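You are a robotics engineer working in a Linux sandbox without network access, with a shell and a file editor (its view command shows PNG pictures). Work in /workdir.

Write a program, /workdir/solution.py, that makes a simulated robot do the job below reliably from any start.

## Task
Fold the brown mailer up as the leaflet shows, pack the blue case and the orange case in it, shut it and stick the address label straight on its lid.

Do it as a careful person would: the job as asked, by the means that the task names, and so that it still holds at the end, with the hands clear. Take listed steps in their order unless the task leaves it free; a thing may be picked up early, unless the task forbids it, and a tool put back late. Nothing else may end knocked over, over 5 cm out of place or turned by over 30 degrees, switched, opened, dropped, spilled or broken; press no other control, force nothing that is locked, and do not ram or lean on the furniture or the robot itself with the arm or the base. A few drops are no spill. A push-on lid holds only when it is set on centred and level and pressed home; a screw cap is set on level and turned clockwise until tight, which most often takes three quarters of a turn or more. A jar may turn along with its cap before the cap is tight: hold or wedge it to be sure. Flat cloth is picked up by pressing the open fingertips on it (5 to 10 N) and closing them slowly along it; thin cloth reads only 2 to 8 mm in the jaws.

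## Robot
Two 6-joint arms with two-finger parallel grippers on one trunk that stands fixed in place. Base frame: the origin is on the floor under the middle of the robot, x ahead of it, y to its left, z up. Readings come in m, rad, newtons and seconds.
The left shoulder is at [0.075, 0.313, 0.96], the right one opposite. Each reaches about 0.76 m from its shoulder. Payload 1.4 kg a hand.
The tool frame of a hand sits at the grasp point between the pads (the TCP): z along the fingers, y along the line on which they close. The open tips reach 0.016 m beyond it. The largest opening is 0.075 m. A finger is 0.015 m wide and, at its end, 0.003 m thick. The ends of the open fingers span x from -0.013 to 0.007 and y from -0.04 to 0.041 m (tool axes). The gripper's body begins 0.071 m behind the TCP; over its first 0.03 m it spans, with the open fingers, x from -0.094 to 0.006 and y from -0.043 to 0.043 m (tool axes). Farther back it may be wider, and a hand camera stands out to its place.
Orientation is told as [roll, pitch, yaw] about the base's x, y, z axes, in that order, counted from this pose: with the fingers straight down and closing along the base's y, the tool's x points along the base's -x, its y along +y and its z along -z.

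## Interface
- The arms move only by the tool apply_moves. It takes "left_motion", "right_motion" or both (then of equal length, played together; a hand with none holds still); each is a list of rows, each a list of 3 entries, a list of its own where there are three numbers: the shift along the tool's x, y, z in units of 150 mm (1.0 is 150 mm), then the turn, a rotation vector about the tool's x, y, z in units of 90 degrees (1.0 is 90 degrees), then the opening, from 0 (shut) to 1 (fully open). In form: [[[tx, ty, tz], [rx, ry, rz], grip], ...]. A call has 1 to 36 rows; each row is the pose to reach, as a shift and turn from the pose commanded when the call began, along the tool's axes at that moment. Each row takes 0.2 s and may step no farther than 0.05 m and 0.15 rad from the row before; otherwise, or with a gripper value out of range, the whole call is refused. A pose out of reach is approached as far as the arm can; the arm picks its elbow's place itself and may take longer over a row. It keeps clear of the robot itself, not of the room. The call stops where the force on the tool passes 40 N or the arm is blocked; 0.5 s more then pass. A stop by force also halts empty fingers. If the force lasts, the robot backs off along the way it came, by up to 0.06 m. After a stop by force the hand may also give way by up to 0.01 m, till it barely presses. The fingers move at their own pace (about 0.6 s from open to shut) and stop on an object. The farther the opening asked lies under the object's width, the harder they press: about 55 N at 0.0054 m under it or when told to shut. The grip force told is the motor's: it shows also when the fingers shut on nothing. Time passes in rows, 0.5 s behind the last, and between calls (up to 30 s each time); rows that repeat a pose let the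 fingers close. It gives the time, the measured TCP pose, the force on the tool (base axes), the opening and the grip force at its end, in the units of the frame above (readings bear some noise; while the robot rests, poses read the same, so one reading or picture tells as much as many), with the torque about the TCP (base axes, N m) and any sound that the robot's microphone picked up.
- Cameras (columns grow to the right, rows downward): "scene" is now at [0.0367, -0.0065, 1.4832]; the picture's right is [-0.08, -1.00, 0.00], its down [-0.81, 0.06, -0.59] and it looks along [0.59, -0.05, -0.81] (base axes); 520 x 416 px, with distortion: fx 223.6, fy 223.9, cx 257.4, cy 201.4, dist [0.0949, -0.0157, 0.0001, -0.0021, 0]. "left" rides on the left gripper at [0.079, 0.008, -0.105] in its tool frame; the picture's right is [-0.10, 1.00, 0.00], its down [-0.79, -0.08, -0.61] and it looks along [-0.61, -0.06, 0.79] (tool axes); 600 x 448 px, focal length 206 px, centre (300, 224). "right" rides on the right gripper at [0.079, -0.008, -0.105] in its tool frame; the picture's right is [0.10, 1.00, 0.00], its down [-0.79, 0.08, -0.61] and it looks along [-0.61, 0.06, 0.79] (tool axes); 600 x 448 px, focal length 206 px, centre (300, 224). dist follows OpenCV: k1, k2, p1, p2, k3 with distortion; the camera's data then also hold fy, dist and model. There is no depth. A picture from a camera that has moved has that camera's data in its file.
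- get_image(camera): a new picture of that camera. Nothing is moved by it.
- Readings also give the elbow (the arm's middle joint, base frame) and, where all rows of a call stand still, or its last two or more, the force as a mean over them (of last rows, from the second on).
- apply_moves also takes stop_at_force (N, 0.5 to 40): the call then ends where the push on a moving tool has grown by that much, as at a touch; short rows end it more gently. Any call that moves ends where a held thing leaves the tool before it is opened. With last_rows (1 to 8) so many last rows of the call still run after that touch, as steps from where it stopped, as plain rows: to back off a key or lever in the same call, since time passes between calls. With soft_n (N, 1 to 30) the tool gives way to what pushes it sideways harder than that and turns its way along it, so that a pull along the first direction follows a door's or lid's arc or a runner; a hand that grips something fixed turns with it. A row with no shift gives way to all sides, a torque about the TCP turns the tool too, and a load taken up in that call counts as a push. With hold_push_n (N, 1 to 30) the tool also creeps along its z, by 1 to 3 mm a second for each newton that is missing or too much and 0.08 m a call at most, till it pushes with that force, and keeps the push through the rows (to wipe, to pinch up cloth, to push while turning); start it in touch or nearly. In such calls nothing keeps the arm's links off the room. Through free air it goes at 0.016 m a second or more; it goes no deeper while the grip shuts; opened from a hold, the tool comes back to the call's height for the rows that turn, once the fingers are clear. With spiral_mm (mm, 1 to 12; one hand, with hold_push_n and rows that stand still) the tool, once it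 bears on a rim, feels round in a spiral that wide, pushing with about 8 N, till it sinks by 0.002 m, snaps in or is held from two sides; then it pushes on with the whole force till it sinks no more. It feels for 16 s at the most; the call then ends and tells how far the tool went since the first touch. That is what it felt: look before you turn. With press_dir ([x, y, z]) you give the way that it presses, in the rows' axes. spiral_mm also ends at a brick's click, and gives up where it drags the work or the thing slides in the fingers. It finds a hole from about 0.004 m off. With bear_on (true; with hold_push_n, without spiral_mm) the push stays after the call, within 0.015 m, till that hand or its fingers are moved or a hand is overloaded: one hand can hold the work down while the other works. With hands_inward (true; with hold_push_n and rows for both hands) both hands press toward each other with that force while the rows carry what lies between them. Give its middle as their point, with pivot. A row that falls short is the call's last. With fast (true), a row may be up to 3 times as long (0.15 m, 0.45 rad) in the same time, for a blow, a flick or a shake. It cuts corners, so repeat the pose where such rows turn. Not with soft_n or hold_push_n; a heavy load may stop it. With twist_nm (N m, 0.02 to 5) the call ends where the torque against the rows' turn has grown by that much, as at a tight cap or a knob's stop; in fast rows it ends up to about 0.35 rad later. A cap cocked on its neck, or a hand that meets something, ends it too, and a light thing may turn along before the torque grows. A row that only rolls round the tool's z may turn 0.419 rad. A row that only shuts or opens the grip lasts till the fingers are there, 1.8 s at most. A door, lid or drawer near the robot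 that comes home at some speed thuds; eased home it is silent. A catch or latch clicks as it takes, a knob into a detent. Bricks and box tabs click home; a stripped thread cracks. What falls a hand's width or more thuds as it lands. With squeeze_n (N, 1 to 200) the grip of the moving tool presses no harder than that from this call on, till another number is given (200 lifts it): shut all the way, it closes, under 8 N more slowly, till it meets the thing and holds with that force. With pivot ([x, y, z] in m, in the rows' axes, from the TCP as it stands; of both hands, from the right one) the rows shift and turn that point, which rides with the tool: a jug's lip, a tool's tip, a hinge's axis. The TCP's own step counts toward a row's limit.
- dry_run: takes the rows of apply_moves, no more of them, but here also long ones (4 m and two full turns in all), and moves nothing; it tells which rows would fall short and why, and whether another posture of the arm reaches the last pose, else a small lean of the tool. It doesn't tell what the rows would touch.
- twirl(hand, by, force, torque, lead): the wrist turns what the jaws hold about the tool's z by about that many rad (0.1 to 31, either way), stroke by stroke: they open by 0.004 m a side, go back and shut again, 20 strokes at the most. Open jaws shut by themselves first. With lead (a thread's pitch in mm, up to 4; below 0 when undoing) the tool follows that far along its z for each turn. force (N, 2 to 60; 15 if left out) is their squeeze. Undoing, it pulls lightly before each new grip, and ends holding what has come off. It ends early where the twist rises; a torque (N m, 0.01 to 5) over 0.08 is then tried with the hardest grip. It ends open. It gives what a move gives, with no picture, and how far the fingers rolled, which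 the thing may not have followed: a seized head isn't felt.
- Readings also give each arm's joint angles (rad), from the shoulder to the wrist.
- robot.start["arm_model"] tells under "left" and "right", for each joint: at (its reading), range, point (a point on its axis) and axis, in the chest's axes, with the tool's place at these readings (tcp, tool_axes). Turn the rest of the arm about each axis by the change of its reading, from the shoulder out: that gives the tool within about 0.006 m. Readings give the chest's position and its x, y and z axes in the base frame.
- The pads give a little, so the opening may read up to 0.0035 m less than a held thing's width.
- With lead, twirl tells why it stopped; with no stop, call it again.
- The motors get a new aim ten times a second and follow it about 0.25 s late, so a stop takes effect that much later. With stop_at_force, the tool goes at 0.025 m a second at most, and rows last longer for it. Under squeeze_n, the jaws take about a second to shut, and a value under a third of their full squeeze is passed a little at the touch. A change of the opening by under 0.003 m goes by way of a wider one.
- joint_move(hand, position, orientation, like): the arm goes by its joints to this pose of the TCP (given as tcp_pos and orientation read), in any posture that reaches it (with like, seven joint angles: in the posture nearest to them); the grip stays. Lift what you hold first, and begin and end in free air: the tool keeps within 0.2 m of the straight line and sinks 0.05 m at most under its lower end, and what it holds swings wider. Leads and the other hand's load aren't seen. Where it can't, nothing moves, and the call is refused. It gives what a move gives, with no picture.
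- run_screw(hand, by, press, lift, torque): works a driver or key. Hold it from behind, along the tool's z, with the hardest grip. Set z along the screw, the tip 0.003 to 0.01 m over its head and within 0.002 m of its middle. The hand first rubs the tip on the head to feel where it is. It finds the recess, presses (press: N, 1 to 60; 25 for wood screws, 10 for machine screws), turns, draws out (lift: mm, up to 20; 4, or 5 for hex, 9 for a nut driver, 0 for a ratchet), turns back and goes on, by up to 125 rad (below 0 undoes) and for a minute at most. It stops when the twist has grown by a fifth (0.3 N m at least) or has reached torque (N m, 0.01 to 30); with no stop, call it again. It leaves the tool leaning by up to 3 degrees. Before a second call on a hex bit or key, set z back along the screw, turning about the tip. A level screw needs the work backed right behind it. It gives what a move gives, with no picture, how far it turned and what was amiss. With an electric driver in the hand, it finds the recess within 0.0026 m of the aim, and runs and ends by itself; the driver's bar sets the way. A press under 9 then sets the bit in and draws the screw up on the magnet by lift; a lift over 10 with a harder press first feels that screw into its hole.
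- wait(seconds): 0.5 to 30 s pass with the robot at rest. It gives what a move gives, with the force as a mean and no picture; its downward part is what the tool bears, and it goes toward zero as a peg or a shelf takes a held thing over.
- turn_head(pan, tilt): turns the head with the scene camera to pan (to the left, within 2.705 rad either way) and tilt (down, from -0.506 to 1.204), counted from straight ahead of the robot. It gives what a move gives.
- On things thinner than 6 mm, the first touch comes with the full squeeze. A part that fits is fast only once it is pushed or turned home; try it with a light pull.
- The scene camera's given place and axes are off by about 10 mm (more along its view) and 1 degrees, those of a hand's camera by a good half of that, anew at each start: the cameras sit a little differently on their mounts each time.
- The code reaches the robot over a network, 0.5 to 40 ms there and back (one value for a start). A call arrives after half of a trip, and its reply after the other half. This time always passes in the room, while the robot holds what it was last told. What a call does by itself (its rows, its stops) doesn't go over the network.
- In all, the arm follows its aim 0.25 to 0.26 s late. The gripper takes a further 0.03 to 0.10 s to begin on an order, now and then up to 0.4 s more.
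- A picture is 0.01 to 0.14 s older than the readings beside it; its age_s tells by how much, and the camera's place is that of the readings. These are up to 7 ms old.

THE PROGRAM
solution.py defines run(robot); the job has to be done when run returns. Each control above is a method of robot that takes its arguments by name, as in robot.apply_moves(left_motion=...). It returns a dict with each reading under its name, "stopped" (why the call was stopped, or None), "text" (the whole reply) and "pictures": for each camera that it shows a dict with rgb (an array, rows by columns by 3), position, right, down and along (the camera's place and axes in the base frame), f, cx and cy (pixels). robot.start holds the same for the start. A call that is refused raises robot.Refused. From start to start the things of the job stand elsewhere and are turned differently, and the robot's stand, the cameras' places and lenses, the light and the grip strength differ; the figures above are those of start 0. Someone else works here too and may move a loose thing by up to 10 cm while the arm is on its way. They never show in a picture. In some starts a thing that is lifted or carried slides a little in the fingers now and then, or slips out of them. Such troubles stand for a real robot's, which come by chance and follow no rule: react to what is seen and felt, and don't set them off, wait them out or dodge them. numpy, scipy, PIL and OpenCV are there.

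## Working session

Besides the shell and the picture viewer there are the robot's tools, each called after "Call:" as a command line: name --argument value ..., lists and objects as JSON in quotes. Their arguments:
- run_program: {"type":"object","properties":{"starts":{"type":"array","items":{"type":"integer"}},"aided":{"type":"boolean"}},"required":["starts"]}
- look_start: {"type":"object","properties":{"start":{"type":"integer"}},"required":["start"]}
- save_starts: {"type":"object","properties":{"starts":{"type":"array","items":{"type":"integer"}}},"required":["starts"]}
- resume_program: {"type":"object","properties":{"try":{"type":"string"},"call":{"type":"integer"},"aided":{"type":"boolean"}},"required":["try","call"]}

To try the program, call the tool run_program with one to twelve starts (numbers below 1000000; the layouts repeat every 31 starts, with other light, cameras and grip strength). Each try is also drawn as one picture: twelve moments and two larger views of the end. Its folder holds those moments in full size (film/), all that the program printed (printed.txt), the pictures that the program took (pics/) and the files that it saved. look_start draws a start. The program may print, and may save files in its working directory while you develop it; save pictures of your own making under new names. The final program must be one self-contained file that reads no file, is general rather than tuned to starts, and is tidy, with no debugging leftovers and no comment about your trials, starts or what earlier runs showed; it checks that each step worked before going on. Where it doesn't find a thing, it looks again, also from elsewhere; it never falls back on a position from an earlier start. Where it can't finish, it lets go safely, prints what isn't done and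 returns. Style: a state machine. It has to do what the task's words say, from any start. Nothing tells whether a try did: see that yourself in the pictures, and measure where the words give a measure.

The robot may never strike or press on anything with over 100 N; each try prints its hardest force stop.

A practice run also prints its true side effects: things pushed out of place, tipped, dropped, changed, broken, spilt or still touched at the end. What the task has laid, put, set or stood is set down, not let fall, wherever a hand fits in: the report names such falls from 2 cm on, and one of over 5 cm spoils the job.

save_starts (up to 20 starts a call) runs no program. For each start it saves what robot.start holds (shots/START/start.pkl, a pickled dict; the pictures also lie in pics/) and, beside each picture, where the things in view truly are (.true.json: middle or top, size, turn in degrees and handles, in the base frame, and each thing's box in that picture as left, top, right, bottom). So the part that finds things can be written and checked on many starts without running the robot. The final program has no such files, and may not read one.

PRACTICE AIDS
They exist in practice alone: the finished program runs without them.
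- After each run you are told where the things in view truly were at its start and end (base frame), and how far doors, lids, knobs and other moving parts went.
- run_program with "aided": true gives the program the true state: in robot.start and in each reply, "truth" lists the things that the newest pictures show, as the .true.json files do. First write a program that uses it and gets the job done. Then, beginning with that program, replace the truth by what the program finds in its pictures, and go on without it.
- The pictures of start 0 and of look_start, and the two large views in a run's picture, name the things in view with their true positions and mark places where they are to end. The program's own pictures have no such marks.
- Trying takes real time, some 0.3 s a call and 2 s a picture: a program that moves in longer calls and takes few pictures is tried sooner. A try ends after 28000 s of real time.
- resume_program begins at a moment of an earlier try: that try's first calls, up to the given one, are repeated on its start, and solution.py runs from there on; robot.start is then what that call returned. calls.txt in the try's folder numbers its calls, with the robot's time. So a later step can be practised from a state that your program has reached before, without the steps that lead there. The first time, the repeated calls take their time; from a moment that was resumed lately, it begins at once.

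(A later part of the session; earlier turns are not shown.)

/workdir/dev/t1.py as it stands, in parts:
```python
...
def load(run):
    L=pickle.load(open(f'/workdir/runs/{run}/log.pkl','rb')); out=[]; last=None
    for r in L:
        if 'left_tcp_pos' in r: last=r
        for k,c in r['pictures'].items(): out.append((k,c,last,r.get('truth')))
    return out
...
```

```bash
cd /workdir && cat src/c_model.py && cat dev/x.py && cat mk.sh l
```

```text
# ---------------------------------------------------------------- shapes of the mailer and the arms

CARD = 0.003
FLOOR_X, FLOOR_Y, EAR_X, WALL = 83.3, 49.4, 80.0, 55.2
LID_X, LID_Y, FLAP_Y = 72.0, 104.7, 200.2


def both_ways(half):
    return half + [(-x, y) for x, y in half[::-1] if x]


def panel_table():
    """Each panel: its parent, a point and the axis of its crease, and its outline in the flat blank (mm)."""
    panels = {
        "floor": (None, (0, 0), EX, both_ways([(FLOOR_X, -FLOOR_Y), (FLOOR_X, FLOOR_Y)])),
        "front": ("floor", (0, -FLOOR_Y), -EX, both_ways([(0, -93.5), (8, -97), (12, -104), (80, -104), (80, -FLOOR_Y)])),
        "back": ("floor", (0, FLOOR_Y), EX, both_ways([(80, FLOOR_Y), (80, LID_Y)])),
        "lid": ("back", (0, LID_Y), EX, both_ways([(LID_X, LID_Y), (LID_X, FLAP_Y)])),
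        "flap": ("lid", (0, FLAP_Y), EX, both_ways([(67.3, FLAP_Y), (67.3, 225), (64.5, 237), (57, 245), (45, 248)]))}
    ear = [(80, 52.7), (120, 52.7), (124.3, 57), (124.3, 87), (100, 101), (80, 102.5)]
    at_sides = {
        "front ear": ("front", EAR_X, [(x, -y) for x, y in ear[::-1]]),
        "back ear": ("back", EAR_X, ear),
        "outer": ("floor", FLOOR_X, [(FLOOR_X, -51.2), (138.5, -51.2), (138.5, 51.2), (FLOOR_X, 51.2)]),
        "top": ("outer", 138.5, [(138.5, -47), (145, -47), (145, 47), (138.5, 47)]),
        "inner": ("top", 145, [(145, -46.7), (198.3, -44), (198.3, -9), (201, -9), (201, 9), (198.3, 9), (198.3, 44), (145, 46.7)]),
        "wing": ("lid", LID_X, [(72, 107), (80, 108), (90, 113.5), (105, 128.5), (117, 147), (117, 176.5), (72, 193)])}
    for hand in HANDS:
        s = -SIDE[hand]
        for name, (parent, crease, outline) in at_sides.items():
            parent = parent if parent in panels else hand + " " + parent
            panels[hand + " " + name] = (parent, (s * crease, 0), -s * EY, [(s * x, y) for x, y in outline[::s]])
    return {name: (parent, np.array([*point, 500 * CARD]) / 1000, axis, np.array([[x, y, 500 * CARD] for x, y in outline]) / 1000)
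            for name, (parent, point, axis, outline) in panels.items()}


PANELS = panel_table()


class Mailer:
    """Where the mailer is and how far each crease is folded. Its x runs to its right side, its y to the lid."""

    def __init__(self, x, y, yaw, folds=None):
        self.x, self.y, self.yaw = x, y, yaw
        self.folds = dict.fromkeys(PANELS, 0.0) | (folds or {})

    @property
    def middle(self):
        return np.array([self.x, self.y, TABLE])

    def at(self, x, y, z):
        """A point given in the mailer's own millimetres."""
        return self.middle + self.way(x, y, z) / 1000

    def way(self, x, y, z):
        return rot_z(self.yaw) @ np.array([x, y, z], float)

    def aim(self, fingers, camera_side):
        return rot_z(self.yaw) @ aim(fingers, camera_side)

    def own(self, point):
        return (point - self.middle) @ rot_z(self.yaw) * 1000

    def folded(self, folds):
        return Mailer(self.x, self.y, self.yaw, self.folds | folds)

    def frames(self):
        """For each panel the turn and shift that take it from the flat blank to its place in the room."""
        frames = {None: (rot_z(self.yaw), self.middle)}
        for name, (parent, point, axis, _) in PANELS.items():
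            R, t = frames[parent]
            turn = rot(axis * self.folds[name])
            frames[name] = R @ turn, t + R @ (point - turn @ point)
        del frames[None]
        return frames

    def outlines(self):
        return {name: PANELS[name][3] @ R.T + t for name, (R, t) in self.frames().items()}


def polygon_distance(points, outline):
    """Distance of plane points from a polygon, below zero inside it."""
    a, d = outline[None, :, :2], (np.roll(outline, -1, 0) - outline)[None, :, :2]
    w = points[:, None, :2] - a
    t = np.clip(np.sum(w * d, 2) / np.sum(d * d, 2), 0, 1)
    distance = np.linalg.norm(w - t[..., None] * d, axis=2).min(1)
    crossing = ((w[..., 1] < 0) != (w[..., 1] < d[..., 1])) & (w[..., 0] < w[..., 1] * d[..., 0] / (d[..., 1] + 1e-12))
    return np.where(crossing.sum(1) % 2, -distance, distance)


def finger_balls():
    """Balls (x, y, z, radius) that fill one finger, with its pad in the plane y = 0."""
    balls = []
    for z, flare in ((14.5, -7), (11, -11), (6, -16), (0, -21), (-8, -28), (-18, -37), (-30, -49), (-44, -66), (-60, -90)):
        r = min(1.5 + 0.13 * (14.5 - z), 11)
        balls += [(x, r, z, r) for x in np.linspace(flare + r, 6 - r, 2 + int((6 - flare) / (2 * r + 2)))]
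    return np.array(balls + [(x, 11, -78, 13) for x in np.linspace(-81, -7, 4)]) / 1000


FINGER_BALLS = finger_balls()
HAND_BALLS = np.array([(x, y, -86, 16) for x in (-78, -55, -32, -10) for y in (-28, -9, 9, 28)]
                      + [(-44, 0, z, 31) for z in (-112, -135, -160, -185)]
                      + [(x, 0, -105, 12) for x in (0, 20, 40, 60)] + [(82, 0, -115, 27)]) / 1000


def arm_balls(hand, way):
    """Balls that fill an arm at a waypoint, or None when it is out of reach."""
    q = joints_for(hand, way.p, way.R)
    if q is None:
        return None
    finger = FINGER_BALLS + [0, way.grip * OPENING / 2, 0, 0]
    balls = np.vstack([finger, finger * [1, -1, 1, 1], HAND_BALLS])
    balls[:, :3] = balls[:, :3] @ way.R.T + way.p
    points, axes = chain(hand, q)[2:]
    outward = SIDE[hand] * axes[4]
    links = [(*(points[4] + outward * d), 0.033) for d in (0.04, 0.065)] + [(*(points[3] + points[4]) / 2 + outward * 0.035, 0.036)]
    links += [(*(points[3] + (points[2] - points[3]) * t), 0.042 + 0.015 * t) for t in np.linspace(0, 1, 8)]
    return np.vstack([balls, links])


def gap_between(a, b):
    return (np.linalg.norm(a[:, None, :3] - b[None, :, :3], axis=2) - a[:, 3:] - b[:, 3]).min()


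# ---- dev helpers
import pickle
np.set_printoptions(precision=1,suppress=True,linewidth=220)
LOG=open('log.txt','a')
def log(*a): print(*a,file=LOG,flush=True)
def true_mailer(r):
    f={}; m=None
    for t in r.get('truth',[]):
        if 'now' in t and 'mailer' in t['name']:
            n=t['name'][13:].replace('wall top','top').replace(' wall','').replace('lid wing','wing').replace('lid tuck flap','flap').replace('tuck ','').replace('lid flap','flap'); f[n]=t['now']*DEG
        if t['name']=='brown mailer': m=t
    if m is None: return None
    M=Mailer(m['centre'][0],m['centre'][1],m['yaw']*DEG,f); M.z=m['centre'][2]-0.741; M.tilt=m['tilt']; M.seen=f; return M
short=lambda n:''.join(w[0] for w in n.split()) if ' ' in n else n
class X(Rig):
    def __init__(s,robot,cal=None):
        super().__init__(robot); s.L=[]; s.m=None
        if cal:
            for h in HANDS:
                x=np.array(cal[h]); a=s[h]; a.offsets,a.shift,a.mount_p,a.mount_R=x[:6],x[6:9],x[9:12],rot(x[12:15]); a.resync(a.goal.grip)
    def take(s,r):
        super().take(r); s.L.append(r)
        for l in r['text'].split('\n'):
            if (':' not in l or any(k in l for k in('reach','sound','heard','click','stop'))) and 'so far' not in l: log('   >>',l[:230])
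    def pic(s,c):
        r=s.robot.get_image(camera=c); s.L.append(r); return r['pictures'][c]
    def see(s):
        s.m=true_mailer(s.L[-1]); return s.m
    def rep(s,tag,h=None,finger=0):
        M=true_mailer(s.L[-1]); m=s.m; o=[tag]
        if h: a=s[h]; o+=[h[0],'tip',m.own(a.tip(finger)),'lag',m.own(a.pose[0])-m.own(a.goal.p),'F',(a.force@rot_z(m.yaw)).round(),'g%.0f'%(a.gap*1000)]
        if M: o+=[' '.join('%s %.0f'%(short(k),v/DEG) if abs(v)>8*DEG else '%s %.1f'%(short(k),v/DEG) for k,v in sorted(M.seen.items()) if abs(v)>1.5*DEG or short(k) in s.watch),'| m %.0f %.0f %.0f'%(*m.own(M.middle)[:2],wrap(M.yaw-m.yaw)/DEG),'z%.0f t%d'%(M.z*1000,M.tilt) if M.tilt or M.z>0.0015 else '']
        B=[arm_balls(k,Way(*s[k].pose,s[k].gap/OPENING)) for k in HANDS]
        if all(x is not None for x in B) and gap_between(*B)<0.02: o.append('HANDS %.0f'%(gap_between(*B)*1000))
        log(*o)
    watch=()
    def park(s):
        s.travel({h:Way([0.3,0.42*SIDE[h],1.0],DOWN,1.0) for h in HANDS})
    def travel(s,goals,n=12):
        paths={}
        for h,w in goals.items():
            a=s[h].goal; q0,q1=joints_for(h,a.p,a.R),joints_for(h,w.p,w.R)
            if q1 is None or joint_margin(h,w.p,w.R)<0: log('UNREACHABLE',h,w.p*1000,q1)
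            n=int(max(np.linalg.norm(w.p-a.p)/0.03,abs(q1-q0).max()/0.09))+1
            paths[h]=[Way(*chain(h,q0+(q1-q0)*t)[:2],a.grip+(w.grip-a.grip)*t) for t in np.linspace(0,1,n+1)[1:]]
        return s.move(paths,step=0.045,turn=0.14)
    def keep(s,name):
        pickle.dump({h:s[h].__dict__|{'goal':s[h].goal.__dict__} for h in HANDS}|{'m':(s.m.x,s.m.y,s.m.yaw,s.m.folds)},open(name+'.pkl','wb'))
        log('kept',name,'t',s.reply['time'])
    def restore(s,path):
        d=pickle.load(open(path,'rb')); s.m=Mailer(*d['m']); s.L.append(s.robot.start)
        for h in HANDS:
            s[h].__dict__.update(d[h]); s[h].update(s.robot.start); s[h].goal=Way(**d[h]['goal'])
CAL={
13 : {'left': [-0.01341, -0.00435, 0.01973, -0.08834, -0.01949, 0.02271, -0.01828, -0.00077, 0.00343, -0.00102, -0.00514, -0.00043, 0.00178, 0.0021, 0.00702], 'right': [0.01374, 0.00751, -0.00225, -0.00973, 0.02368, -0.03102, -0.0014, -0.00084, 0.00358, 0.00233, -0.00568, -0.0125, -0.00222, -0.00245, 0.00243]} ,
26 : {'left': [-0.00039, 0.00156, 0.00638, -0.02354, 0.00656, -0.01602, -0.00381, 0.00096, 0.00055, -0.00261, -0.00337, 0.00038, -0.00731, -0.01059, -0.00729], 'right': [0.00598, 0.00073, 0.00699, -0.05113, 0.03329, 0.0428, -0.01007, 0.00103, 0.00346, -0.00158, 0.00299, 0.0092, 3e-05, -0.00954, -0.01232]} ,
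7 : {'left': [-0.00855, -0.00104, 0.01366, -0.03072, -0.00226, 0.01915, -0.00601, -0.00146, 0.00286, -0.00479, -0.00495, 0.00958, 7e-05, -0.01451, -0.00249], 'right': [0.00426, 0.0061, -0.00251, -0.04505, 0.02008, 0.00428, -0.01015, -6e-05, 0.00068, -0.01244, 0.00529, 0.0188, 0.00578, -0.0007, 0.00324]} ,
}

def lean(beta,toward):
    """finger direction when the wrist leans by beta (deg) toward an azimuth (deg)"""
    return [-np.sin(beta*DEG)*np.cos(toward*DEG),-np.sin(beta*DEG)*np.sin(toward*DEG),-np.cos(beta*DEG)]
def drag(b,to,pts=None,R=None,F=6):
    m=b.see(); a=wrap(to[2]*DEG-m.yaw); mid=Mailer(0,0,m.yaw+a/2)
    pts=pts or {h:mid.own(mid.middle+[0,0.088*SIDE[h],0])[:2] for h in HANDS}
    R=R or {h:aim(lean(25,SIDE[h]*125),[-1,0,0]) for h in HANDS}
    at=lambda h,k,z=3:Mailer(m.x+(to[0]-m.x)*k,m.y+(to[1]-m.y)*k,m.yaw+a*k).at(*pts[h],z)
    W=lambda h,k,z=3,F=0,mu=0:at_tip(at(h,k,z),R[h],0,push=mu*F*unit(at(h,k+.01)-at(h,k))-F*EZ)
    b.travel({h:W(h,0,70) for h in HANDS}); b.move({h:[W(h,0,8),W(h,0,3,F)] for h in HANDS},step=0.015)
    n=int(max(np.linalg.norm(at(h,1)-at(h,0)) for h in HANDS)/0.012)+1
    b.move({h:[W(h,k,3,F,0.62) for k in np.linspace(0,1.04,n+1)] for h in HANDS},rest=1)
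    b.move({h:[W(h,1.04,3,F),W(h,1.04),W(h,1.04,70)] for h in HANDS}); m=b.see(); log('dragged',to,m.x,m.y,m.yaw/DEG)
def hold(b,h,x,y,R,F=18,g=0.0,z=3):
    w=at_tip(b.m.at(x,y,z),R,g)
    b.travel({h:w.but([0,0,.07])}); b.move({h:[w.but([0,0,.012]),w.but([0,0,.004]),w,w.but(push=[0,0,-F])]},step=0.02); b.rep('hold',h); b.see()
def unhold(b,h,up=0.08):
    w=b[h].goal.but(push=[0,0,0]); b.move({h:[w,w.but([0,0,up])]})
def ear_way(m,h,wall,th,ph,r,psi,gam,g,off=0,y=74,N=0,T=0,down=0):
    """outer pad's end at r along the ear (off below its middle plane); tool plane at psi"""
    s=-SIDE[h]; k=1 if wall=='back' else -1; ear='%s %s ear'%(h,wall)
    Re,t=m.folded({wall:th*DEG,ear:ph*DEG}).frames()[ear]; Rp=m.folded({wall:th*DEG,ear:psi*DEG}).frames()[ear][0]
    c,n=np.cos(gam*DEG),np.sin(gam*DEG); R=Rp@aim([-s*c,-k*n,0],[s*n,-k*c,0]); f=-np.sign(R[:,1]@Rp[:,2])
    w=at_tip(Re@(np.array([s*(80+r),k*y,1.5-off])/1000)+t,R,g,f,push=Re@[-s*N,0,T]-down*EZ); w.f=f; return w
def tool(m,az,el,roll=0,cam=1):
    """finger axis from tip to wrist at azimuth az / elevation el (mailer frame); roll 0: pads face up/down; cam +1: camera at az+90"""
    d=np.array([np.cos(el*DEG)*np.cos(az*DEG),np.cos(el*DEG)*np.sin(az*DEG),np.sin(el*DEG)])
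    c=cam*np.array([-np.sin(az*DEG),np.cos(az*DEG),0]); up=np.cross(d,c)*cam
    return m.aim(-d,c*np.cos(roll*DEG)+up*np.sin(roll*DEG))
def lower(R): return -np.sign(R[2,1])
def wall_pt(m,wall,x,r,th,off=0):
    k=1 if wall=='back' else -1; t=th*DEG; off=off+1.5
    return m.at(x,k*(49.4+r*np.cos(t)+off*np.sin(t)),1.5+r*np.sin(t)-off*np.cos(t))
def scoop_ear(b,h,wall,az=0,cam=-1):
    """lift an ear by friction, then slide the lower finger in under it and under the wall's end"""
    m=b.m; s=-SIDE[h]; k=1 if wall=='back' else -1; A=lambda a:a if s>0 else 180-a; cam=cam*s
    def W(th,r,B,off=0,N=0,down=0,y=72,T=0,g=.6,a=0):
        t=th*DEG; R=tool(m,A(a*k),90-B,0,cam)
        return at_tip(m.at(s*(80+r*np.cos(t)+off*np.sin(t)),k*y,1.5+r*np.sin(t)-off*np.cos(t)),R,g,lower(R),push=m.way(s*(-N*np.cos(t)-T*np.sin(t)),0,T*np.cos(t)-N*np.sin(t)-down))
    mv=lambda *w,**k: b.move({h:list(w)},**k); f=lower(W(0,0,8).R)
    b.travel({h:W(0,54,8,-40)}); N=5
    for top in (18,24,36):
        mv(W(0,54,8,-6),W(0,54,8,0,down=2),W(0,44,8,0,N=2,down=3),W(0,44,8,0,N=N,down=3),step=0.01)
        mv(*[W(th,44,8,1,N=N,T=0.05*min(th,12+0.5*(th-12))) for th in (top/3,top*2/3,top)],rest=1); b.rep('ear up',h,f)
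        mv(W(12,44,8,1,N=N-1),W(12,56,8),W(0,56,8,-12)); b.rep('  released',h,f)
    mv(W(5,56,40),W(0,54,40,down=2),W(0,38,45,down=2,N=1,y=74),step=0.01); b.rep('under ear',h,f)
    mv(W(0,25,52,down=2,N=1,y=80,g=.6,a=az/2),W(0,10,56,down=2,N=2,y=88,g=.6,a=az),step=0.01); b.rep('under ear',h,f)
    mv(W(0,-12,56,down=2,N=5,y=90,g=.6,a=az),step=0.008); b.rep('under wall',h,f)
def wall_way(m,wall,x,r,th,R,g,off=0,F=0,down=0):
    k=1 if wall=='back' else -1; t=th*DEG
    return at_tip(wall_pt(m,wall,x,r,th,off),R,g,lower(R) if g else 0,push=m.way(0,-k*F*np.sin(t),F*np.cos(t)-down))
def stiffness(h,w):
    p,R,points,axes=chain(h,joints_for(h,w.p,w.R)); J=np.cross(axes,p+R[:,2]*TIP-points)
    return np.linalg.inv(J.T@(J/STIFFNESS[:,None]))
def stroke(b,h,ways,frames,limit=8,gain=0.7,tag=None,every=1,extra=None,finger=0):
    extra=np.zeros(3) if extra is None else extra
    for i,(w,Q) in enumerate(zip(ways,frames)):
        b.move({h:w.but(push=w.push+Q@extra)},step=0.015)
        a=b[h]; err=w.p+w.R[:,2]*TIP-a.pose[0]-a.pose[1][:,2]*TIP
        extra=extra+gain*Q.T@stiffness(h,w)@err; extra*=min(1,limit/np.linalg.norm(extra))
        if tag and (i%every==0 or i==len(ways)-1): b.rep('%s %s f%s'%(tag,i,Q.T@w.push+extra),h,finger)
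    return extra
def edge_way(m,h,wall,th,r,B,x,g,off=0,N=0,T=0,down=0,cam=None):
    """lower pad's end r from a wall's crease, off outside its middle plane; the hand leans B away from the crease"""
    k=1 if wall=='back' else -1; t=th*DEG; R=m.aim(lean(B,90*k),[-1,0,0] if cam is None else cam); f=np.sign(R[:,1]@m.way(0,k,-0.001)) if g else 0
    w=at_tip(m.at(x,k*(49.4+r*np.cos(t)+off*np.sin(t)),1.5+r*np.sin(t)-off*np.cos(t)),R,g,f,push=m.way(0,-k*(N*np.cos(t)+T*np.sin(t)),T*np.cos(t)-N*np.sin(t)-down)); w.f=f; return w
def scoop_flap(b,h,x=0):
    m=b.m; W=lambda z,r,B,g=.6,**k: edge_way(m,h,'back',0,r,B,x,g,-z,**k); f=W(0,0,8).f; mv=lambda *w,**k: b.move({h:list(w)},**k)
    b.travel({h:W(30,209,8)})
    mv(W(6,209,8),W(0,209,8,down=2),W(0,198.6,8,N=2,down=3),W(0,198.6,8,N=4,down=3),step=0.01); b.rep('in',h,f)
    mv(W(10,198,8,N=4,T=.3),W(24,197,8,N=4,T=.6),rest=1); b.rep('up',h,f)
    mv(W(10,198,8,N=3),W(8,210,8)); b.rep('released',h,f)
    mv(W(5,212,42),W(0,208,42,down=2),W(0,190,45,down=2,N=1.5),W(0,180,48,down=2,N=2),step=0.01); b.rep('under',h,f)
def on_panel(m,name,x,y,z=1.5):
    R,t=m.frames()[name]; return R@np.array([x,y,z])/1000+t,R
def flap_way(m,th,r,B,g=.6,x=-40,off=0,N=0,T=0,down=0,front=0,lid=None):
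    M=m.folded({'back':th*DEG,'lid':(min(th,12) if lid is None else lid)*DEG}); p,Q=on_panel(M,'flap',x,49.4+r,1.5-off)
    c=m.at(0,-49.4,1.5); F=rot(m.way(front*DEG,0,0)); p=c+F@(p-c); Q=F@Q
    R=m.aim(lean(B,90),[-1,0,0]); f=np.sign(R[:,1]@m.way(0,1,-0.001))
    w=at_tip(p,R,g,f,push=Q@[0,-N,T]-down*EZ); w.f=f; return w
#!/bin/bash
# experiment build: library + dev helpers + stdin
cd /workdir; cat src/a_geom.py src/b_rig.py src/c_model.py dev/x.py - > solution.py; python -m py_compile solution.py
#!/bin/bash
cat $(ls -d /workdir/runs/*|tail -1)/log.txt | cut -c1-260
```

```bash
cd /workdir && cat dev/view.py dev/lay.py dev/show.py && ls my runs && cat runs/022_start13/solution.py | tail -50 && cat runs/038_start13/log.txt | cut -c1-200
```

```text
# offline views and clearances of planned poses
import sys,os; sys.path.insert(0,'/workdir')
exec(open('/workdir/src/a_geom.py').read()+open('/workdir/src/b_rig.py').read()+open('/workdir/src/c_model.py').read())
np.set_printoptions(precision=1,suppress=True,linewidth=220)
def clear(m,h,w,other=None,lim=8):
    B=arm_balls(h,w)
    if B is None: return 'UNREACH'
    o=['jm %.2f'%joint_margin(h,w.p,w.R)]; n=2*len(FINGER_BALLS)
    part=lambda i:('tip' if FINGER_BALLS[i%len(FINGER_BALLS),2]>0.013 else 'fing%d'%(FINGER_BALLS[i%len(FINGER_BALLS),2]*1000)) if i<n else 'body' if i<n+16 else 'wrist' if i<n+20 else 'cam' if i<n+25 else 'arm'
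    for name,(R,t) in m.frames().items():
        L=(B[:,:3]-t)@R; d=(np.hypot(np.maximum(polygon_distance(L,PANELS[name][3]),0),np.maximum(abs(L[:,2]-CARD/2)-CARD/2,0))-B[:,3])*1000
        if d.min()<lim: o.append('%s:%s %.0f'%(name,part(d.argmin()),d.min()))
    d=(B[:,2]-B[:,3]-TABLE)*1000; d[:n][np.tile(FINGER_BALLS[:,2]>-0.001,2)]=99
    if d.min()<lim: o.append('table:%s %.0f'%(part(d.argmin()),d.min()))
    if other is not None:
        C=arm_balls(OTHER[h],other); o.append('other %.0f'%(gap_between(B,C)*1000) if C is not None else 'other UNREACH')
    return ', '.join(o)
def draw(m,ways,views=((0,90),(90,0),(0,0)),size=330,span=0.5):
    ims=[]
    for az,el in views:   # az: viewer's direction about the mailer, 0 = from its front
        Q=rot_z(m.yaw+az*DEG)@rot_x(-el*DEG); im=np.full((size,size,3),255,np.uint8); c=m.middle+[0,0,0.12 if el<60 else 0]; items=[]
        pr=lambda P:np.c_[((P-c)@Q)[:,0]/span*size+size/2,size/2-((P-c)@Q)[:,2]/span*size,((P-c)@Q)[:,1]]
        for name,P in m.outlines().items(): u=pr(P); items.append((u[:,2].mean(),u,None))
        for h,w in ways.items():
            B=arm_balls(h,w)
            if B is None: continue
            for u,r in zip(pr(B[:,:3]),B[:,3]): items.append((u[2],u,(r,h)))
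        for _,u,k in sorted(items,key=lambda a:-a[0]):
            if k is None: cv2.fillPoly(im,[np.int32(u[:,:2]*8)],(130,180,220),cv2.LINE_AA,3); cv2.polylines(im,[np.int32(u[:,:2]*8)],True,(30,60,110),1,cv2.LINE_AA,3)
            else: cv2.circle(im,tuple(np.int32(u[:2]*8)),int(k[0]/span*size*8),(200,120,60) if k[1]=='left' else (60,150,60),1,cv2.LINE_AA,3)
        ims.append(im)
    return np.hstack(ims)
def D(**k): return {n.replace('_',' '):v*DEG for n,v in k.items()}
_x=open('/workdir/dev/x.py').read(); exec(_x[_x.index('def lean'):])
def keepout(h,w):
    B=arm_balls(h,w)
    if B is None: return ''
    B=B[B[:,2]-B[:,3]<0.87]; d=(B[:,0]-B[:,3]).min()-0.16
    return ' KEEPOUT %.0f'%(d*1000) if d<0.01 else ''
def keep_d(h,w):
    B=arm_balls(h,w)
    if B is None: return -999
    B=B[B[:,2]-B[:,3]<0.87]; return ((B[:,0]-B[:,3]).min()-0.16)*1000 if len(B) else 999
import json,glob,numpy as np,collections
names=collections.Counter(); L={}
for s in range(31):
    d={}
    for f in glob.glob(f'shots/{s}/pics/*.true.json'):
        for t in json.load(open(f))['things']: d[t['name']]=t
    L[s]=d; names.update(d.keys())
if __name__=='__main__':
    print([(k,v) for k,v in names.items() if 'mailer ' not in k])
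    for s,d in L.items():
        print(s,' | '.join('%s %.2f %.2f %4.0f'%(k.split()[0][:2]+k.split()[-1][:2],*d[k]['centre'][:2],d[k].get('yaw',0)) if k in d else '-'*20 for k in('brown mailer','address label','blue case','orange case','yellow plug','yellow lead')))
import sys,glob,cv2,numpy as np,os
# usage: show.py runprefix [names...|last N] ; hand pictures turned upright
d=sorted(glob.glob(f'/workdir/runs/{int(sys.argv[1]):03d}_*'))[0]
fs=sorted(glob.glob(d+'/pics/*.png'))
a=sys.argv[2:]
if a[0]=='last': fs=fs[-int(a[1]):]
elif a[0]=='film': fs=sorted(glob.glob(d+'/film/*.png'))
else: fs=[f for n in a for f in fs if int(os.path.basename(f).split('_')[0])==int(n)]
ims=[]
for f in fs:
    im=cv2.imread(f)
    if 'scene' in f or 'film' in f:
        h,w=im.shape[:2]; im=cv2.resize(im[int(h*.27):int(h*.27)+int(w*.44*448/600),int(w*.28):int(w*.72)],(600,448),interpolation=cv2.INTER_CUBIC)
    else: im=cv2.rotate(im,cv2.ROTATE_180)
    cv2.putText(im,os.path.basename(f)[:-4],(3,18),0,0.6,(0,255,0),2); ims.append(im)
n=2 if len(ims) in(2,4) else min(3,len(ims))
while len(ims)%n: ims.append(ims[0]*0)
o=np.vstack([np.hstack(ims[i:i+n]) for i in range(0,len(ims),n)])
if o.shape[1]>1500: o=cv2.resize(o,None,fx=0.8,fy=0.8,interpolation=cv2.INTER_AREA)
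cv2.imwrite('/workdir/my/a.png',o)
my:
a.png
b.png
cal_13.pkl
cal_26.pkl
cal_7.pkl
fit_008_start13.pkl
fit_008_start26.pkl
fit_008_start7.pkl
mosaic.png
scenes0.png
scenes1.png
scenes2.png
scenes3.png

runs:
002_start1
004_start13
005_start21
006_start21
007_start13
008_start13
008_start26
008_start7
009_start26
010_start13
011_start13
012_start13
013_start13
014_start13
015_start13
016_start13
017_start13
018_start13
019_start13
020_start13
021_start13
022_start13
023_start13
024_start13
025_start13
026_start13
027_start13
028_start13
029_start13
030_start13
031_start13
032_start13
033_start13
034_start13
035_start13
036_start13
037_start13
038_start13
        s.move({h:Way([0.3,0.42*SIDE[h],1.0],DOWN,1.0) for h in HANDS})
    def save(s):
        pickle.dump(s.L,open('log.pkl','wb'))
CAL={
13 : {'left': [-0.01341, -0.00435, 0.01973, -0.08834, -0.01949, 0.02271, -0.01828, -0.00077, 0.00343, -0.00102, -0.00514, -0.00043, 0.00178, 0.0021, 0.00702], 'right': [0.01374, 0.00751, -0.00225, -0.00973, 0.02368, -0.03102, -0.0014, -0.00084, 0.00358, 0.00233, -0.00568, -0.0125, -0.00222, -0.00245, 0.00243]} ,
26 : {'left': [-0.00039, 0.00156, 0.00638, -0.02354, 0.00656, -0.01602, -0.00381, 0.00096, 0.00055, -0.00261, -0.00337, 0.00038, -0.00731, -0.01059, -0.00729], 'right': [0.00598, 0.00073, 0.00699, -0.05113, 0.03329, 0.0428, -0.01007, 0.00103, 0.00346, -0.00158, 0.00299, 0.0092, 3e-05, -0.00954, -0.01232]} ,
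7 : {'left': [-0.00855, -0.00104, 0.01366, -0.03072, -0.00226, 0.01915, -0.00601, -0.00146, 0.00286, -0.00479, -0.00495, 0.00958, 7e-05, -0.01451, -0.00249], 'right': [0.00426, 0.0061, -0.00251, -0.04505, 0.02008, 0.00428, -0.01015, -6e-05, 0.00068, -0.01244, 0.00529, 0.0188, 0.00578, -0.0007, 0.00324]} ,
}
def holder(b,h,x,y,R,F=20,z=3,g=0.0):
    w=at_tip(b.P(x,y,z),R,g)
    b.move({h:w.but([0,0,.04])}); b.move({h:w.but([0,0,.005])},step=0.01)
    b.move({h:[w,w.but(push=[0,0,-F])]},step=0.005); b.rep('hold',h); b.frame()
def keep(b,name='rig.pkl'):
    pickle.dump({h:b[h].__dict__|{'goal':b[h].goal.__dict__} for h in HANDS}|{'o':b.o,'Q':b.Q},open(name,'wb'))
def restore(b,path):
    d=pickle.load(open(path,'rb')); b.o,b.Q=d['o'],d['Q']
    for h in HANDS:
        b[h].__dict__.update(d[h]); b[h].goal=Way(**d[h]['goal'])
def scoop_side(b,h):
    s=-SIDE[h]; f=-s
    def W(th,r,beta,off=0,g=0.6,N=0,down=0):
        t=th*DEG
        R=b.A([-s*np.sin(beta*DEG),0,-np.cos(beta*DEG)],[0,-1,0])
        return at_tip(b.P(s*(83+r*np.cos(t)+off*np.sin(t)),24,1.5+r*np.sin(t)-off*np.cos(t)),R,g,f,push=b.V(-s*N*np.cos(t),0,-N*np.sin(t)-down))
    mv=lambda *w,**k: b.move({h:list(w)},**k)
    B=10
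    mv(W(0,121,B,-60)); mv(W(0,121,B,-6),step=0.01); mv(W(0,121,B,0,down=1.5),W(0,114,B,0,N=4,down=2),step=0.003)
    mv(W(0,114,B,N=3),W(8,114,B,N=3),step=0.005); b.rep('up',h,f)
    mv(W(3,114,B,N=2),W(3,122,B),step=0.003); b.rep('released',h,f)
    B=40
    mv(W(3,128,B)); mv(W(0,124,B,down=1.5),W(0,112,B,0,N=3,down=2),step=0.003); b.rep('in',h,f)
    mv(*[W(th,r,B,2) for th,r,B in ((3,110,45),(6,104,50),(10,98,55),(15,85,55),(20,60,55),(30,45,55),(45,42,45),(60,42,30))],step=0.008); b.rep('raised',h,f)
    return W
def run(robot):
    b=X(robot,CAL[13]); b.park(); b.pic('scene'); b.frame()
    holder(b,'left',-15,32,b.A([0.8,0.0,-1],[-1,-1,0]),18)
    def W(th,r,beta,off=0,g=0.7,N=0,down=0,x=28):
        t=th*DEG
        R=b.A([0,np.sin(beta*DEG),-np.cos(beta*DEG)],[1,0,0])
        return at_tip(b.P(x,-49.4-r*np.cos(t)-off*np.sin(t),1.5+r*np.sin(t)-off*np.cos(t)),R,g,f,push=b.V(0,N*np.cos(t),-N*np.sin(t)-down))
    f=-1
    mv=lambda *w,**k: b.move({'right':list(w)},**k)
    for B0,follow,N in ((7,1,3),(7,1,6),(7,0.5,4),(7,0,3)):
        log('B0',B0,follow,N)
        mv(W(0,60,B0,-30)); mv(W(0,60,B0,-6),step=0.01); mv(W(0,60,B0,0,down=2),W(0,54,B0,0,N=6,down=3),W(0,54,B0,0,N=N,down=3),step=0.003); b.rep('in','right',f)
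        for th in (6,11,16,21,26):
            mv(W(th,54,B0-follow*th,1,N=N,down=-th*0.07),step=0.003); b.rep('arc %d'%th,'right',f)
        mv(W(12,54,B0-follow*12,N=N),W(12,64,B0),step=0.003); b.rep('released','right',f)
        mv(W(40,64,B0),W(40,45,B0)); mv(W(0,45,B0,down=5),rest=10); mv(W(30,50,B0)); b.rep('flattened','right',f)
    b.save()
hold r tip [-34.4  -0.8   1. ] lag [-4.4 -0.7 -1.8] F [ 0. -0. 14.] g0 back 0.0 front 0.0 lid -0.0 | m 0 0 0 
kept ready t 53.7
in l tip [-38.4 246.6  14.7] lag [ 1.5 -1.6 13. ] F [1. 3. 6.] g45 back 0.0 flap -0.0 front 0.0 lid -0.0 | m 0 0 0 
up 5 l tip [-42.6 226.4  30.7] lag [ -2.4 -18.    0.8] F [-1.  0. -1.] g45 back 0.0 flap -0.0 front 0.0 lid -0.0 | m 0 0 0 
up 12 l tip [-40.1 213.7  69.7] lag [ -0.2 -19.6  -0.1] F [ 1. -0. -0.] g45 back 0.0 flap -0.0 front 0.0 lid -0.0 | m 0 0 0 
up 18 l tip [-39.3 205.1  87.5] lag [  0.6 -19.9  -1.2] F [-0. -0. -1.] g45 back 0.0 flap -0.0 front 0.0 lid -0.0 | m 0 0 0 
up 24 l tip [-38.7 195.5 103.3] lag [  1.1 -19.4  -3.3] F [-0.  0.  0.] g45 back 0.0 flap -0.0 front 0.0 lid -0.0 | m 0 0 0 
released l tip [-39.7 263.7  24.4] lag [0.3 0.5 0.4] F [-1.  0. -0.] g45 back 0.0 flap -0.0 front 0.0 lid -0.0 | m 0 0 0 
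under l tip [-40.8 232.1   4.6] lag [-0.7  0.7  1.1] F [-1. -0.  0.] g45 back 0.0 flap -0.0 front 0.0 lid -0.0 | m 0 0 0 
up l tip [-39.5 133.  162.6] lag [ 0.5 -6.7  4.1] F [ 2.  1. -1.] g45 back 0.0 front 0.0 lid -0.0 | m 0 0 0 
pinched l tip [-41.2 162.7 136.2] lag [-1.2 -3.9  1.1] F [ 2.  0. -0.] g15 back 0.0 front 0.0 lid -0.0 | m 0 0 0 
kept pinched t 70.8
tilt 15 l tip [-39.3 134.2 182.8] lag [ 0.6 -4.6  4. ] F [-1.  0. -0.] g0 back -0.0 front 0.0 lid -0.0 | m -0 1 0 
   >> left hand out of reach, approached as far as the arm can: row 3 (row 3: joint 4 at its end (1 is at the shoulder); short by 0.024 m and 0.087 rad)
tilt 35 l tip [-41.7  91.3 214. ] lag [0. 0. 0.] F [-1.  1. -1.] g0 back -0.0 front 0.0 | m -0 1 0 
```

View /workdir/start0/pics/000_scene.png

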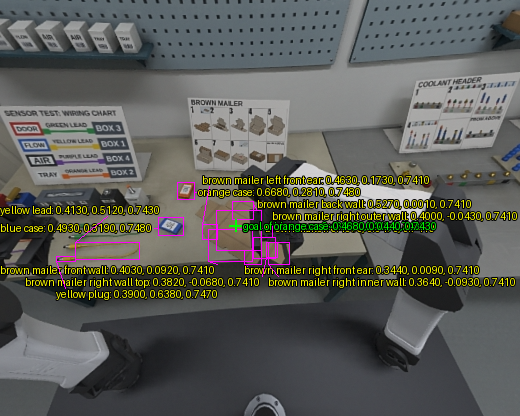

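View /workdir/my/mosaic.png

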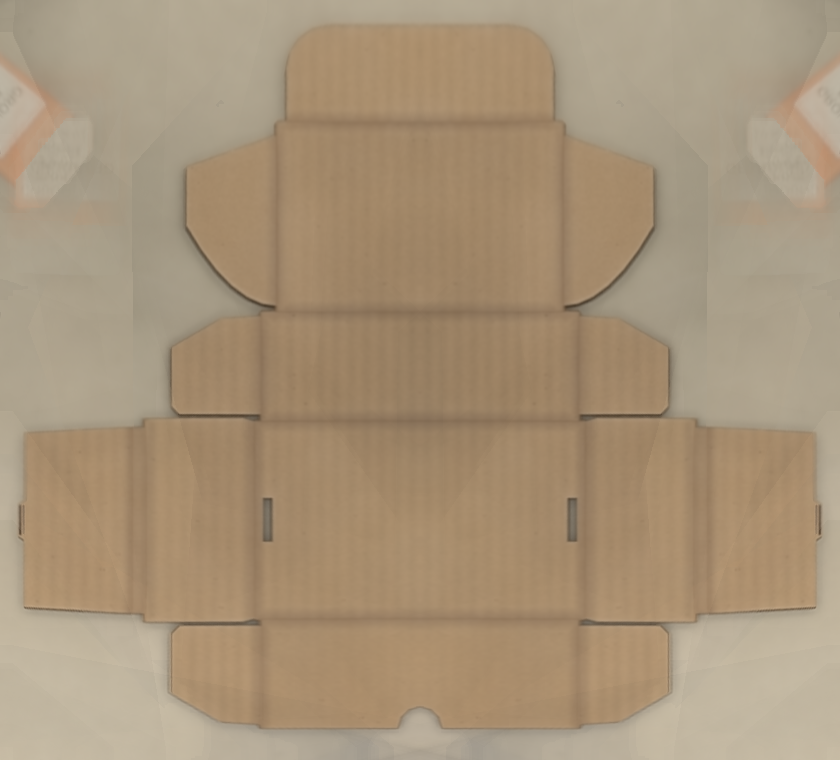

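```bash
cd /workdir && python dev/lay.py | cut -c1-140; python - <<'E'
import json,glob
f=sorted(glob.glob('shots/13/pics/*scene.true.json'))[0]
d=json.load(open(f)); print([k for k in d if k!='things'])
for t in d['things']:
    if 'mailer ' not in t['name'] or 'front wall' in t['name']: print(t)
E
cat dev/cal.py; cat dev/t6.py
```

```text
[('brown mailer', 31), ('blue case', 31), ('orange case', 31), ('address label', 31), ('yellow lead', 3), ('yellow plug', 2), ('label feeder
0 brma 0.47 0.05 -126 | adla 0.54 -0.26 -116 | blca 0.49 0.32  154 | orca 0.67 0.28 -102 | yepl 0.39 0.64    5 | yele 0.41 0.51    0
1 brma 0.38 0.05 -121 | adla 0.48 -0.22 -105 | blca 0.61 0.29 -146 | orca 0.44 0.38  -43 | -------------------- | --------------------
2 brma 0.38 0.06 -106 | adla 0.51 -0.32  -77 | blca 0.43 0.28   76 | orca 0.24 0.16 -120 | -------------------- | --------------------
3 brma 0.42 -0.07  -56 | adla 0.55 -0.39  -61 | blca 0.37 0.20  -42 | orca 0.57 0.16  106 | -------------------- | --------------------
4 brma 0.35 0.10 -111 | adla 0.41 -0.26  -56 | blca 0.31 0.35  -69 | orca 0.54 0.28  -74 | -------------------- | --------------------
5 brma 0.49 -0.02  100 | adla 0.50 -0.32  -70 | blca 0.44 0.27 -165 | orca 0.35 0.27    4 | -------------------- | --------------------
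6 brma 0.39 0.13 -153 | adla 0.48 -0.25  -62 | blca 0.53 0.32   -1 | orca 0.42 0.33  -82 | -------------------- | --------------------
7 brma 0.36 0.06 -103 | adla 0.46 -0.25  -99 | blca 0.52 0.39  136 | orca 0.36 0.34 -129 | -------------------- | --------------------
8 brma 0.37 0.11 -141 | adla 0.35 -0.26  -53 | blca 0.39 0.34  -32 | orca 0.56 0.27  -86 | -------------------- | --------------------
9 brma 0.46 0.10  145 | adla 0.43 -0.24  -66 | blca 0.37 0.36  110 | orca 0.61 0.36  -58 | -------------------- | --------------------
10 brma 0.41 0.02  121 | adla 0.36 -0.25  -71 | blca 0.26 0.35    8 | orca 0.49 0.35   94 | -------------------- | --------------------
11 brma 0.41 0.06   37 | adla 0.45 -0.24  -93 | blca 0.46 0.37 -168 | orca 0.65 0.27   16 | -------------------- | --------------------
12 brma 0.38 0.00 -118 | adla 0.48 -0.28  -79 | blca 0.31 0.28  117 | orca 0.43 0.33   79 | -------------------- | --------------------
13 brma 0.43 -0.01  -88 | adla 0.51 -0.34  -79 | blca 0.58 0.27   11 | orca 0.59 0.17   90 | -------------------- | --------------------
14 brma 0.49 0.06  151 | adla 0.49 -0.35  -90 | blca 0.64 0.26 -171 | orca 0.49 0.30   31 | -------------------- | --------------------
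15 brma 0.45 0.03  -75 | adla 0.56 -0.22 -101 | blca 0.42 0.30   51 | orca 0.53 0.36  132 | -------------------- | yele 0.41 0.56    0
16 brma 0.50 -0.01   27 | adla 0.68 -0.23  -57 | blca 0.43 0.29   93 | orca 0.69 0.32  -52 | -------------------- | --------------------
17 brma 0.53 -0.13   13 | adla 0.41 -0.36  -78 | blca 0.36 0.14  -65 | orca 0.41 0.30 -175 | -------------------- | --------------------
18 brma 0.47 0.08 -121 | adla 0.62 -0.19  -80 | blca 0.45 0.36   55 | orca 0.56 0.39  101 | -------------------- | --------------------
19 brma 0.34 0.00 -102 | adla 0.56 -0.37  -75 | blca 0.60 0.04 -116 | orca 0.45 0.26 -117 | -------------------- | --------------------
20 brma 0.43 0.04 -112 | adla 0.48 -0.23 -100 | blca 0.37 0.34   12 | orca 0.30 0.25  -85 | -------------------- | --------------------
21 brma 0.30 0.06  -84 | adla 0.52 -0.28  -85 | blca 0.37 0.29  -24 | orca 0.52 0.37  -72 | -------------------- | --------------------
22 brma 0.44 -0.04  -15 | adla 0.49 -0.36  -90 | blca 0.38 0.30 -168 | orca 0.63 0.23 -180 | -------------------- | --------------------
23 brma 0.43 -0.00 -152 | adla 0.34 -0.31  -87 | blca 0.27 0.22  119 | orca 0.38 0.30  -47 | -------------------- | --------------------
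24 brma 0.35 0.09  -76 | adla 0.50 -0.16 -118 | blca 0.53 0.29 -140 | orca 0.50 0.43   89 | -------------------- | --------------------
25 brma 0.37 0.09 -112 | adla 0.35 -0.17 -100 | blca 0.39 0.40 -147 | orca 0.49 0.33  147 | -------------------- | --------------------
26 brma 0.34 0.02  -70 | adla 0.51 -0.29  -75 | blca 0.59 0.28  173 | orca 0.46 0.29  161 | yepl 0.34 0.64    1 | yele 0.31 0.51    0
27 brma 0.51 0.06   54 | adla 0.55 -0.18  -93 | blca 0.61 0.39  -84 | orca 0.42 0.34  -35 | -------------------- | --------------------
28 brma 0.41 0.01   -9 | adla 0.36 -0.26  -66 | blca 0.45 0.34   56 | orca 0.28 0.29 -108 | -------------------- | --------------------
29 brma 0.49 0.12   65 | adla 0.50 -0.23  -59 | blca 0.61 0.38   27 | orca 0.41 0.38  143 | -------------------- | --------------------
30 brma 0.50 -0.01  149 | adla 0.56 -0.34  -59 | blca 0.40 0.28  -58 | orca 0.61 0.14   39 | -------------------- | --------------------
['time_s']
{'name': 'brown mailer', 'centre': [0.431, -0.007, 0.741], 'size': [0.166, 0.099, 0.003], 'yaw': -88.0, 'tilt': 0, 'foot_top_z': [0.74, 0.743], 'box': [221, 197, 271, 226]}
{'name': 'blue case', 'centre': [0.578, 0.268, 0.748], 'size': [0.044, 0.078, 0.017], 'yaw': 11.0, 'tilt': 0, 'foot_top_z': [0.74, 0.757]}
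{'name': 'orange case', 'centre': [0.593, 0.175, 0.748], 'size': [0.044, 0.078, 0.017], 'yaw': 90.0, 'tilt': 0, 'foot_top_z': [0.74, 0.757], 'box': [198, 165, 202, 185]}
{'name': 'address label', 'centre': [0.512, -0.339, 0.815], 'size': [0.05, 0.07, 0.0], 'yaw': -79.0, 'tilt': 0, 'foot_top_z': [0.815, 0.816], 'box': [330, 166, 353, 184]}
{'name': 'brown mailer front wall', 'centre': [0.354, -0.009, 0.741], 'moves': 'turns', 'axis': [-0.03, 1.0, 0.0], 'pivot': [0.382, -0.008, 0.741], 'now': 0.0, 'shut_open': [90.0, 0.0], 'box': [223, 222, 273, 241]}
# offline calibration of a start from the 008 data
import sys; sys.path.insert(0,'/workdir/dev'); sys.path.insert(0,'/workdir/src')
from t6 import *
import a_geom as G
TIP=np.array([[0.005,-0.039,0.016],[0.005,0.039,0.016]])
def calib(run,h,tips=True):
    P=[(c,r) for k,c,r,_ in load(run) if k==h and r[h+'_finger_gap']>0.07]
    T=np.median([t for t in (find_tips(c['rgb']) for c,r in P) if t is not None],0)
    c,r=P[0]; R=R_of(r[h+'_orientation']); p=np.array(r[h+'_tcp_pos'])
    pc=R.T@(c['position']-p); Rc=R.T@cam_R(c)
    D=data(run,h)
    def tipuv(x):
        Q=ex(x[12:15]); X=((TIP-x[9:12])@Q-pc)@Rc
        return X[:,:2]/X[:,2:]*c['f']+[c['cx'],c['cy']]
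    def res(x):
        o=[]
        for q,p,R,pt,Rt,r in D:
            pp,RR=G.chain(h,q+x[:6])[:2]; pp=pp+x[6:9]+RR@x[9:12]; RR=RR@ex(x[12:15])
            o+=[(pp-pt)*1000,np.degrees(rv(RR@Rt.T))*4]
        return np.r_[np.concatenate(o),x[:6]/[.015,.03,.03,.07,.03,.03],x[6:9]/0.02,x[9:12]/0.01,x[12:15]/0.015,(tipuv(x)-T).ravel()/(0.3 if tips else 1e3)]
    s=least_squares(res,np.zeros(15),loss='soft_l1',f_scale=1.5); x=s.x; r=s.fun[:6*len(D)].reshape(-1,6)
    print(run,h,np.degrees(x[:6]).round(1),(x[6:12]*1000).round(1),np.degrees(x[12:]).round(1),'rms',r[:,:3].std(0).round(1),(r[:,3:].std(0)/4).round(2),(tipuv(x)-T).ravel().round(1))
    return x
if __name__=='__main__':
    for run in RUNS:
        for h in SIDE: calib(run,h,False)
        o={h:calib(run,h) for h in SIDE}
        pickle.dump(o,open(f'/workdir/my/cal_{run.split("start")[1]}.pkl','wb'))
from t3 import *
def find_tips(rgb):
    g=rgb.astype(np.float32).mean(2)
    top=150; roi=g[top:250,190:410]
    dark=np.percentile(roi,5); bright=np.percentile(roi[:60],60)
    mask=(roi<dark+0.42*(bright-dark)).astype(np.uint8)
    mask=cv2.morphologyEx(mask,cv2.MORPH_OPEN,np.ones((3,3),np.uint8))
    n,lab=cv2.connectedComponents(mask); tips=[]
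    for lo,hi in ((15,80),(145,205)):
        ids=lab[-1,lo:hi]; ids=ids[ids>0]
        if not len(ids): return None
        ys,xs=np.nonzero(lab==np.bincount(ids).argmax()); y0=ys.min(); x0=int(round(xs[ys<=y0+1].mean()))+190; y0+=top
        if y0<top+8: return None
        patch=g[y0-6:y0+7,x0-11:x0+12]
        bg=np.r_[patch[1:4,5:-5].ravel(),patch[3:8,3:6].ravel(),patch[3:8,-6:-3].ravel()]
        fg=np.percentile(g[y0+6:y0+12,x0-5:x0+6],25)
        if bg.std()>0.1*(np.median(bg)-fg): return None
        a=np.clip((np.median(bg)-patch)/(np.median(bg)-fg),-0.2,1)[:,4:-4]; w=a.sum(1)
        k=np.argmax(w>2.0); v=k-1+(2.0-w[k-1])/(w[k]-w[k-1])
        a2=np.clip(a-0.15,0,1); cx=(a2*np.arange(-7,8)).sum(1)/(a2.sum(1)+1e-9)
        tips.append([x0+np.interp(v+2,np.arange(13),cx),y0-6+v])
    return np.array(tips)
if __name__=='__main__':
    for run in RUNS:
        for h in SIDE:
            T=[find_tips(c['rgb']) for k,c,r,_ in load(run) if k==h and r[h+'_finger_gap']>0.07]
            print(run,h,[t.ravel().round(1).tolist() for t in T if t is not None])
    for h in SIDE:
        A=[];B=[]
        for s in range(31):
            d=pickle.load(open(f'/workdir/shots/{s}/start.pkl','rb')); c=d['pictures'][h]; R=R_of(d[h+'_orientation']); p=np.array(d[h+'_tcp_pos'])
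            B.append(np.r_[R.T@(c['position']-p),Rot.from_matrix(R.T@cam_R(c)).as_rotvec()])
            t=find_tips(c['rgb'])
            if t is None: continue
            c2=dict(c,position=R.T@(c['position']-p),right=R.T@c['right'],down=R.T@c['down'],along=R.T@c['along'])
            A.append(on_plane(c2,t,0.016)[:,:2].ravel())
        print(h,len(A),np.mean(A,0),np.std(A,0),np.mean(B,0),np.std(B,0))
```

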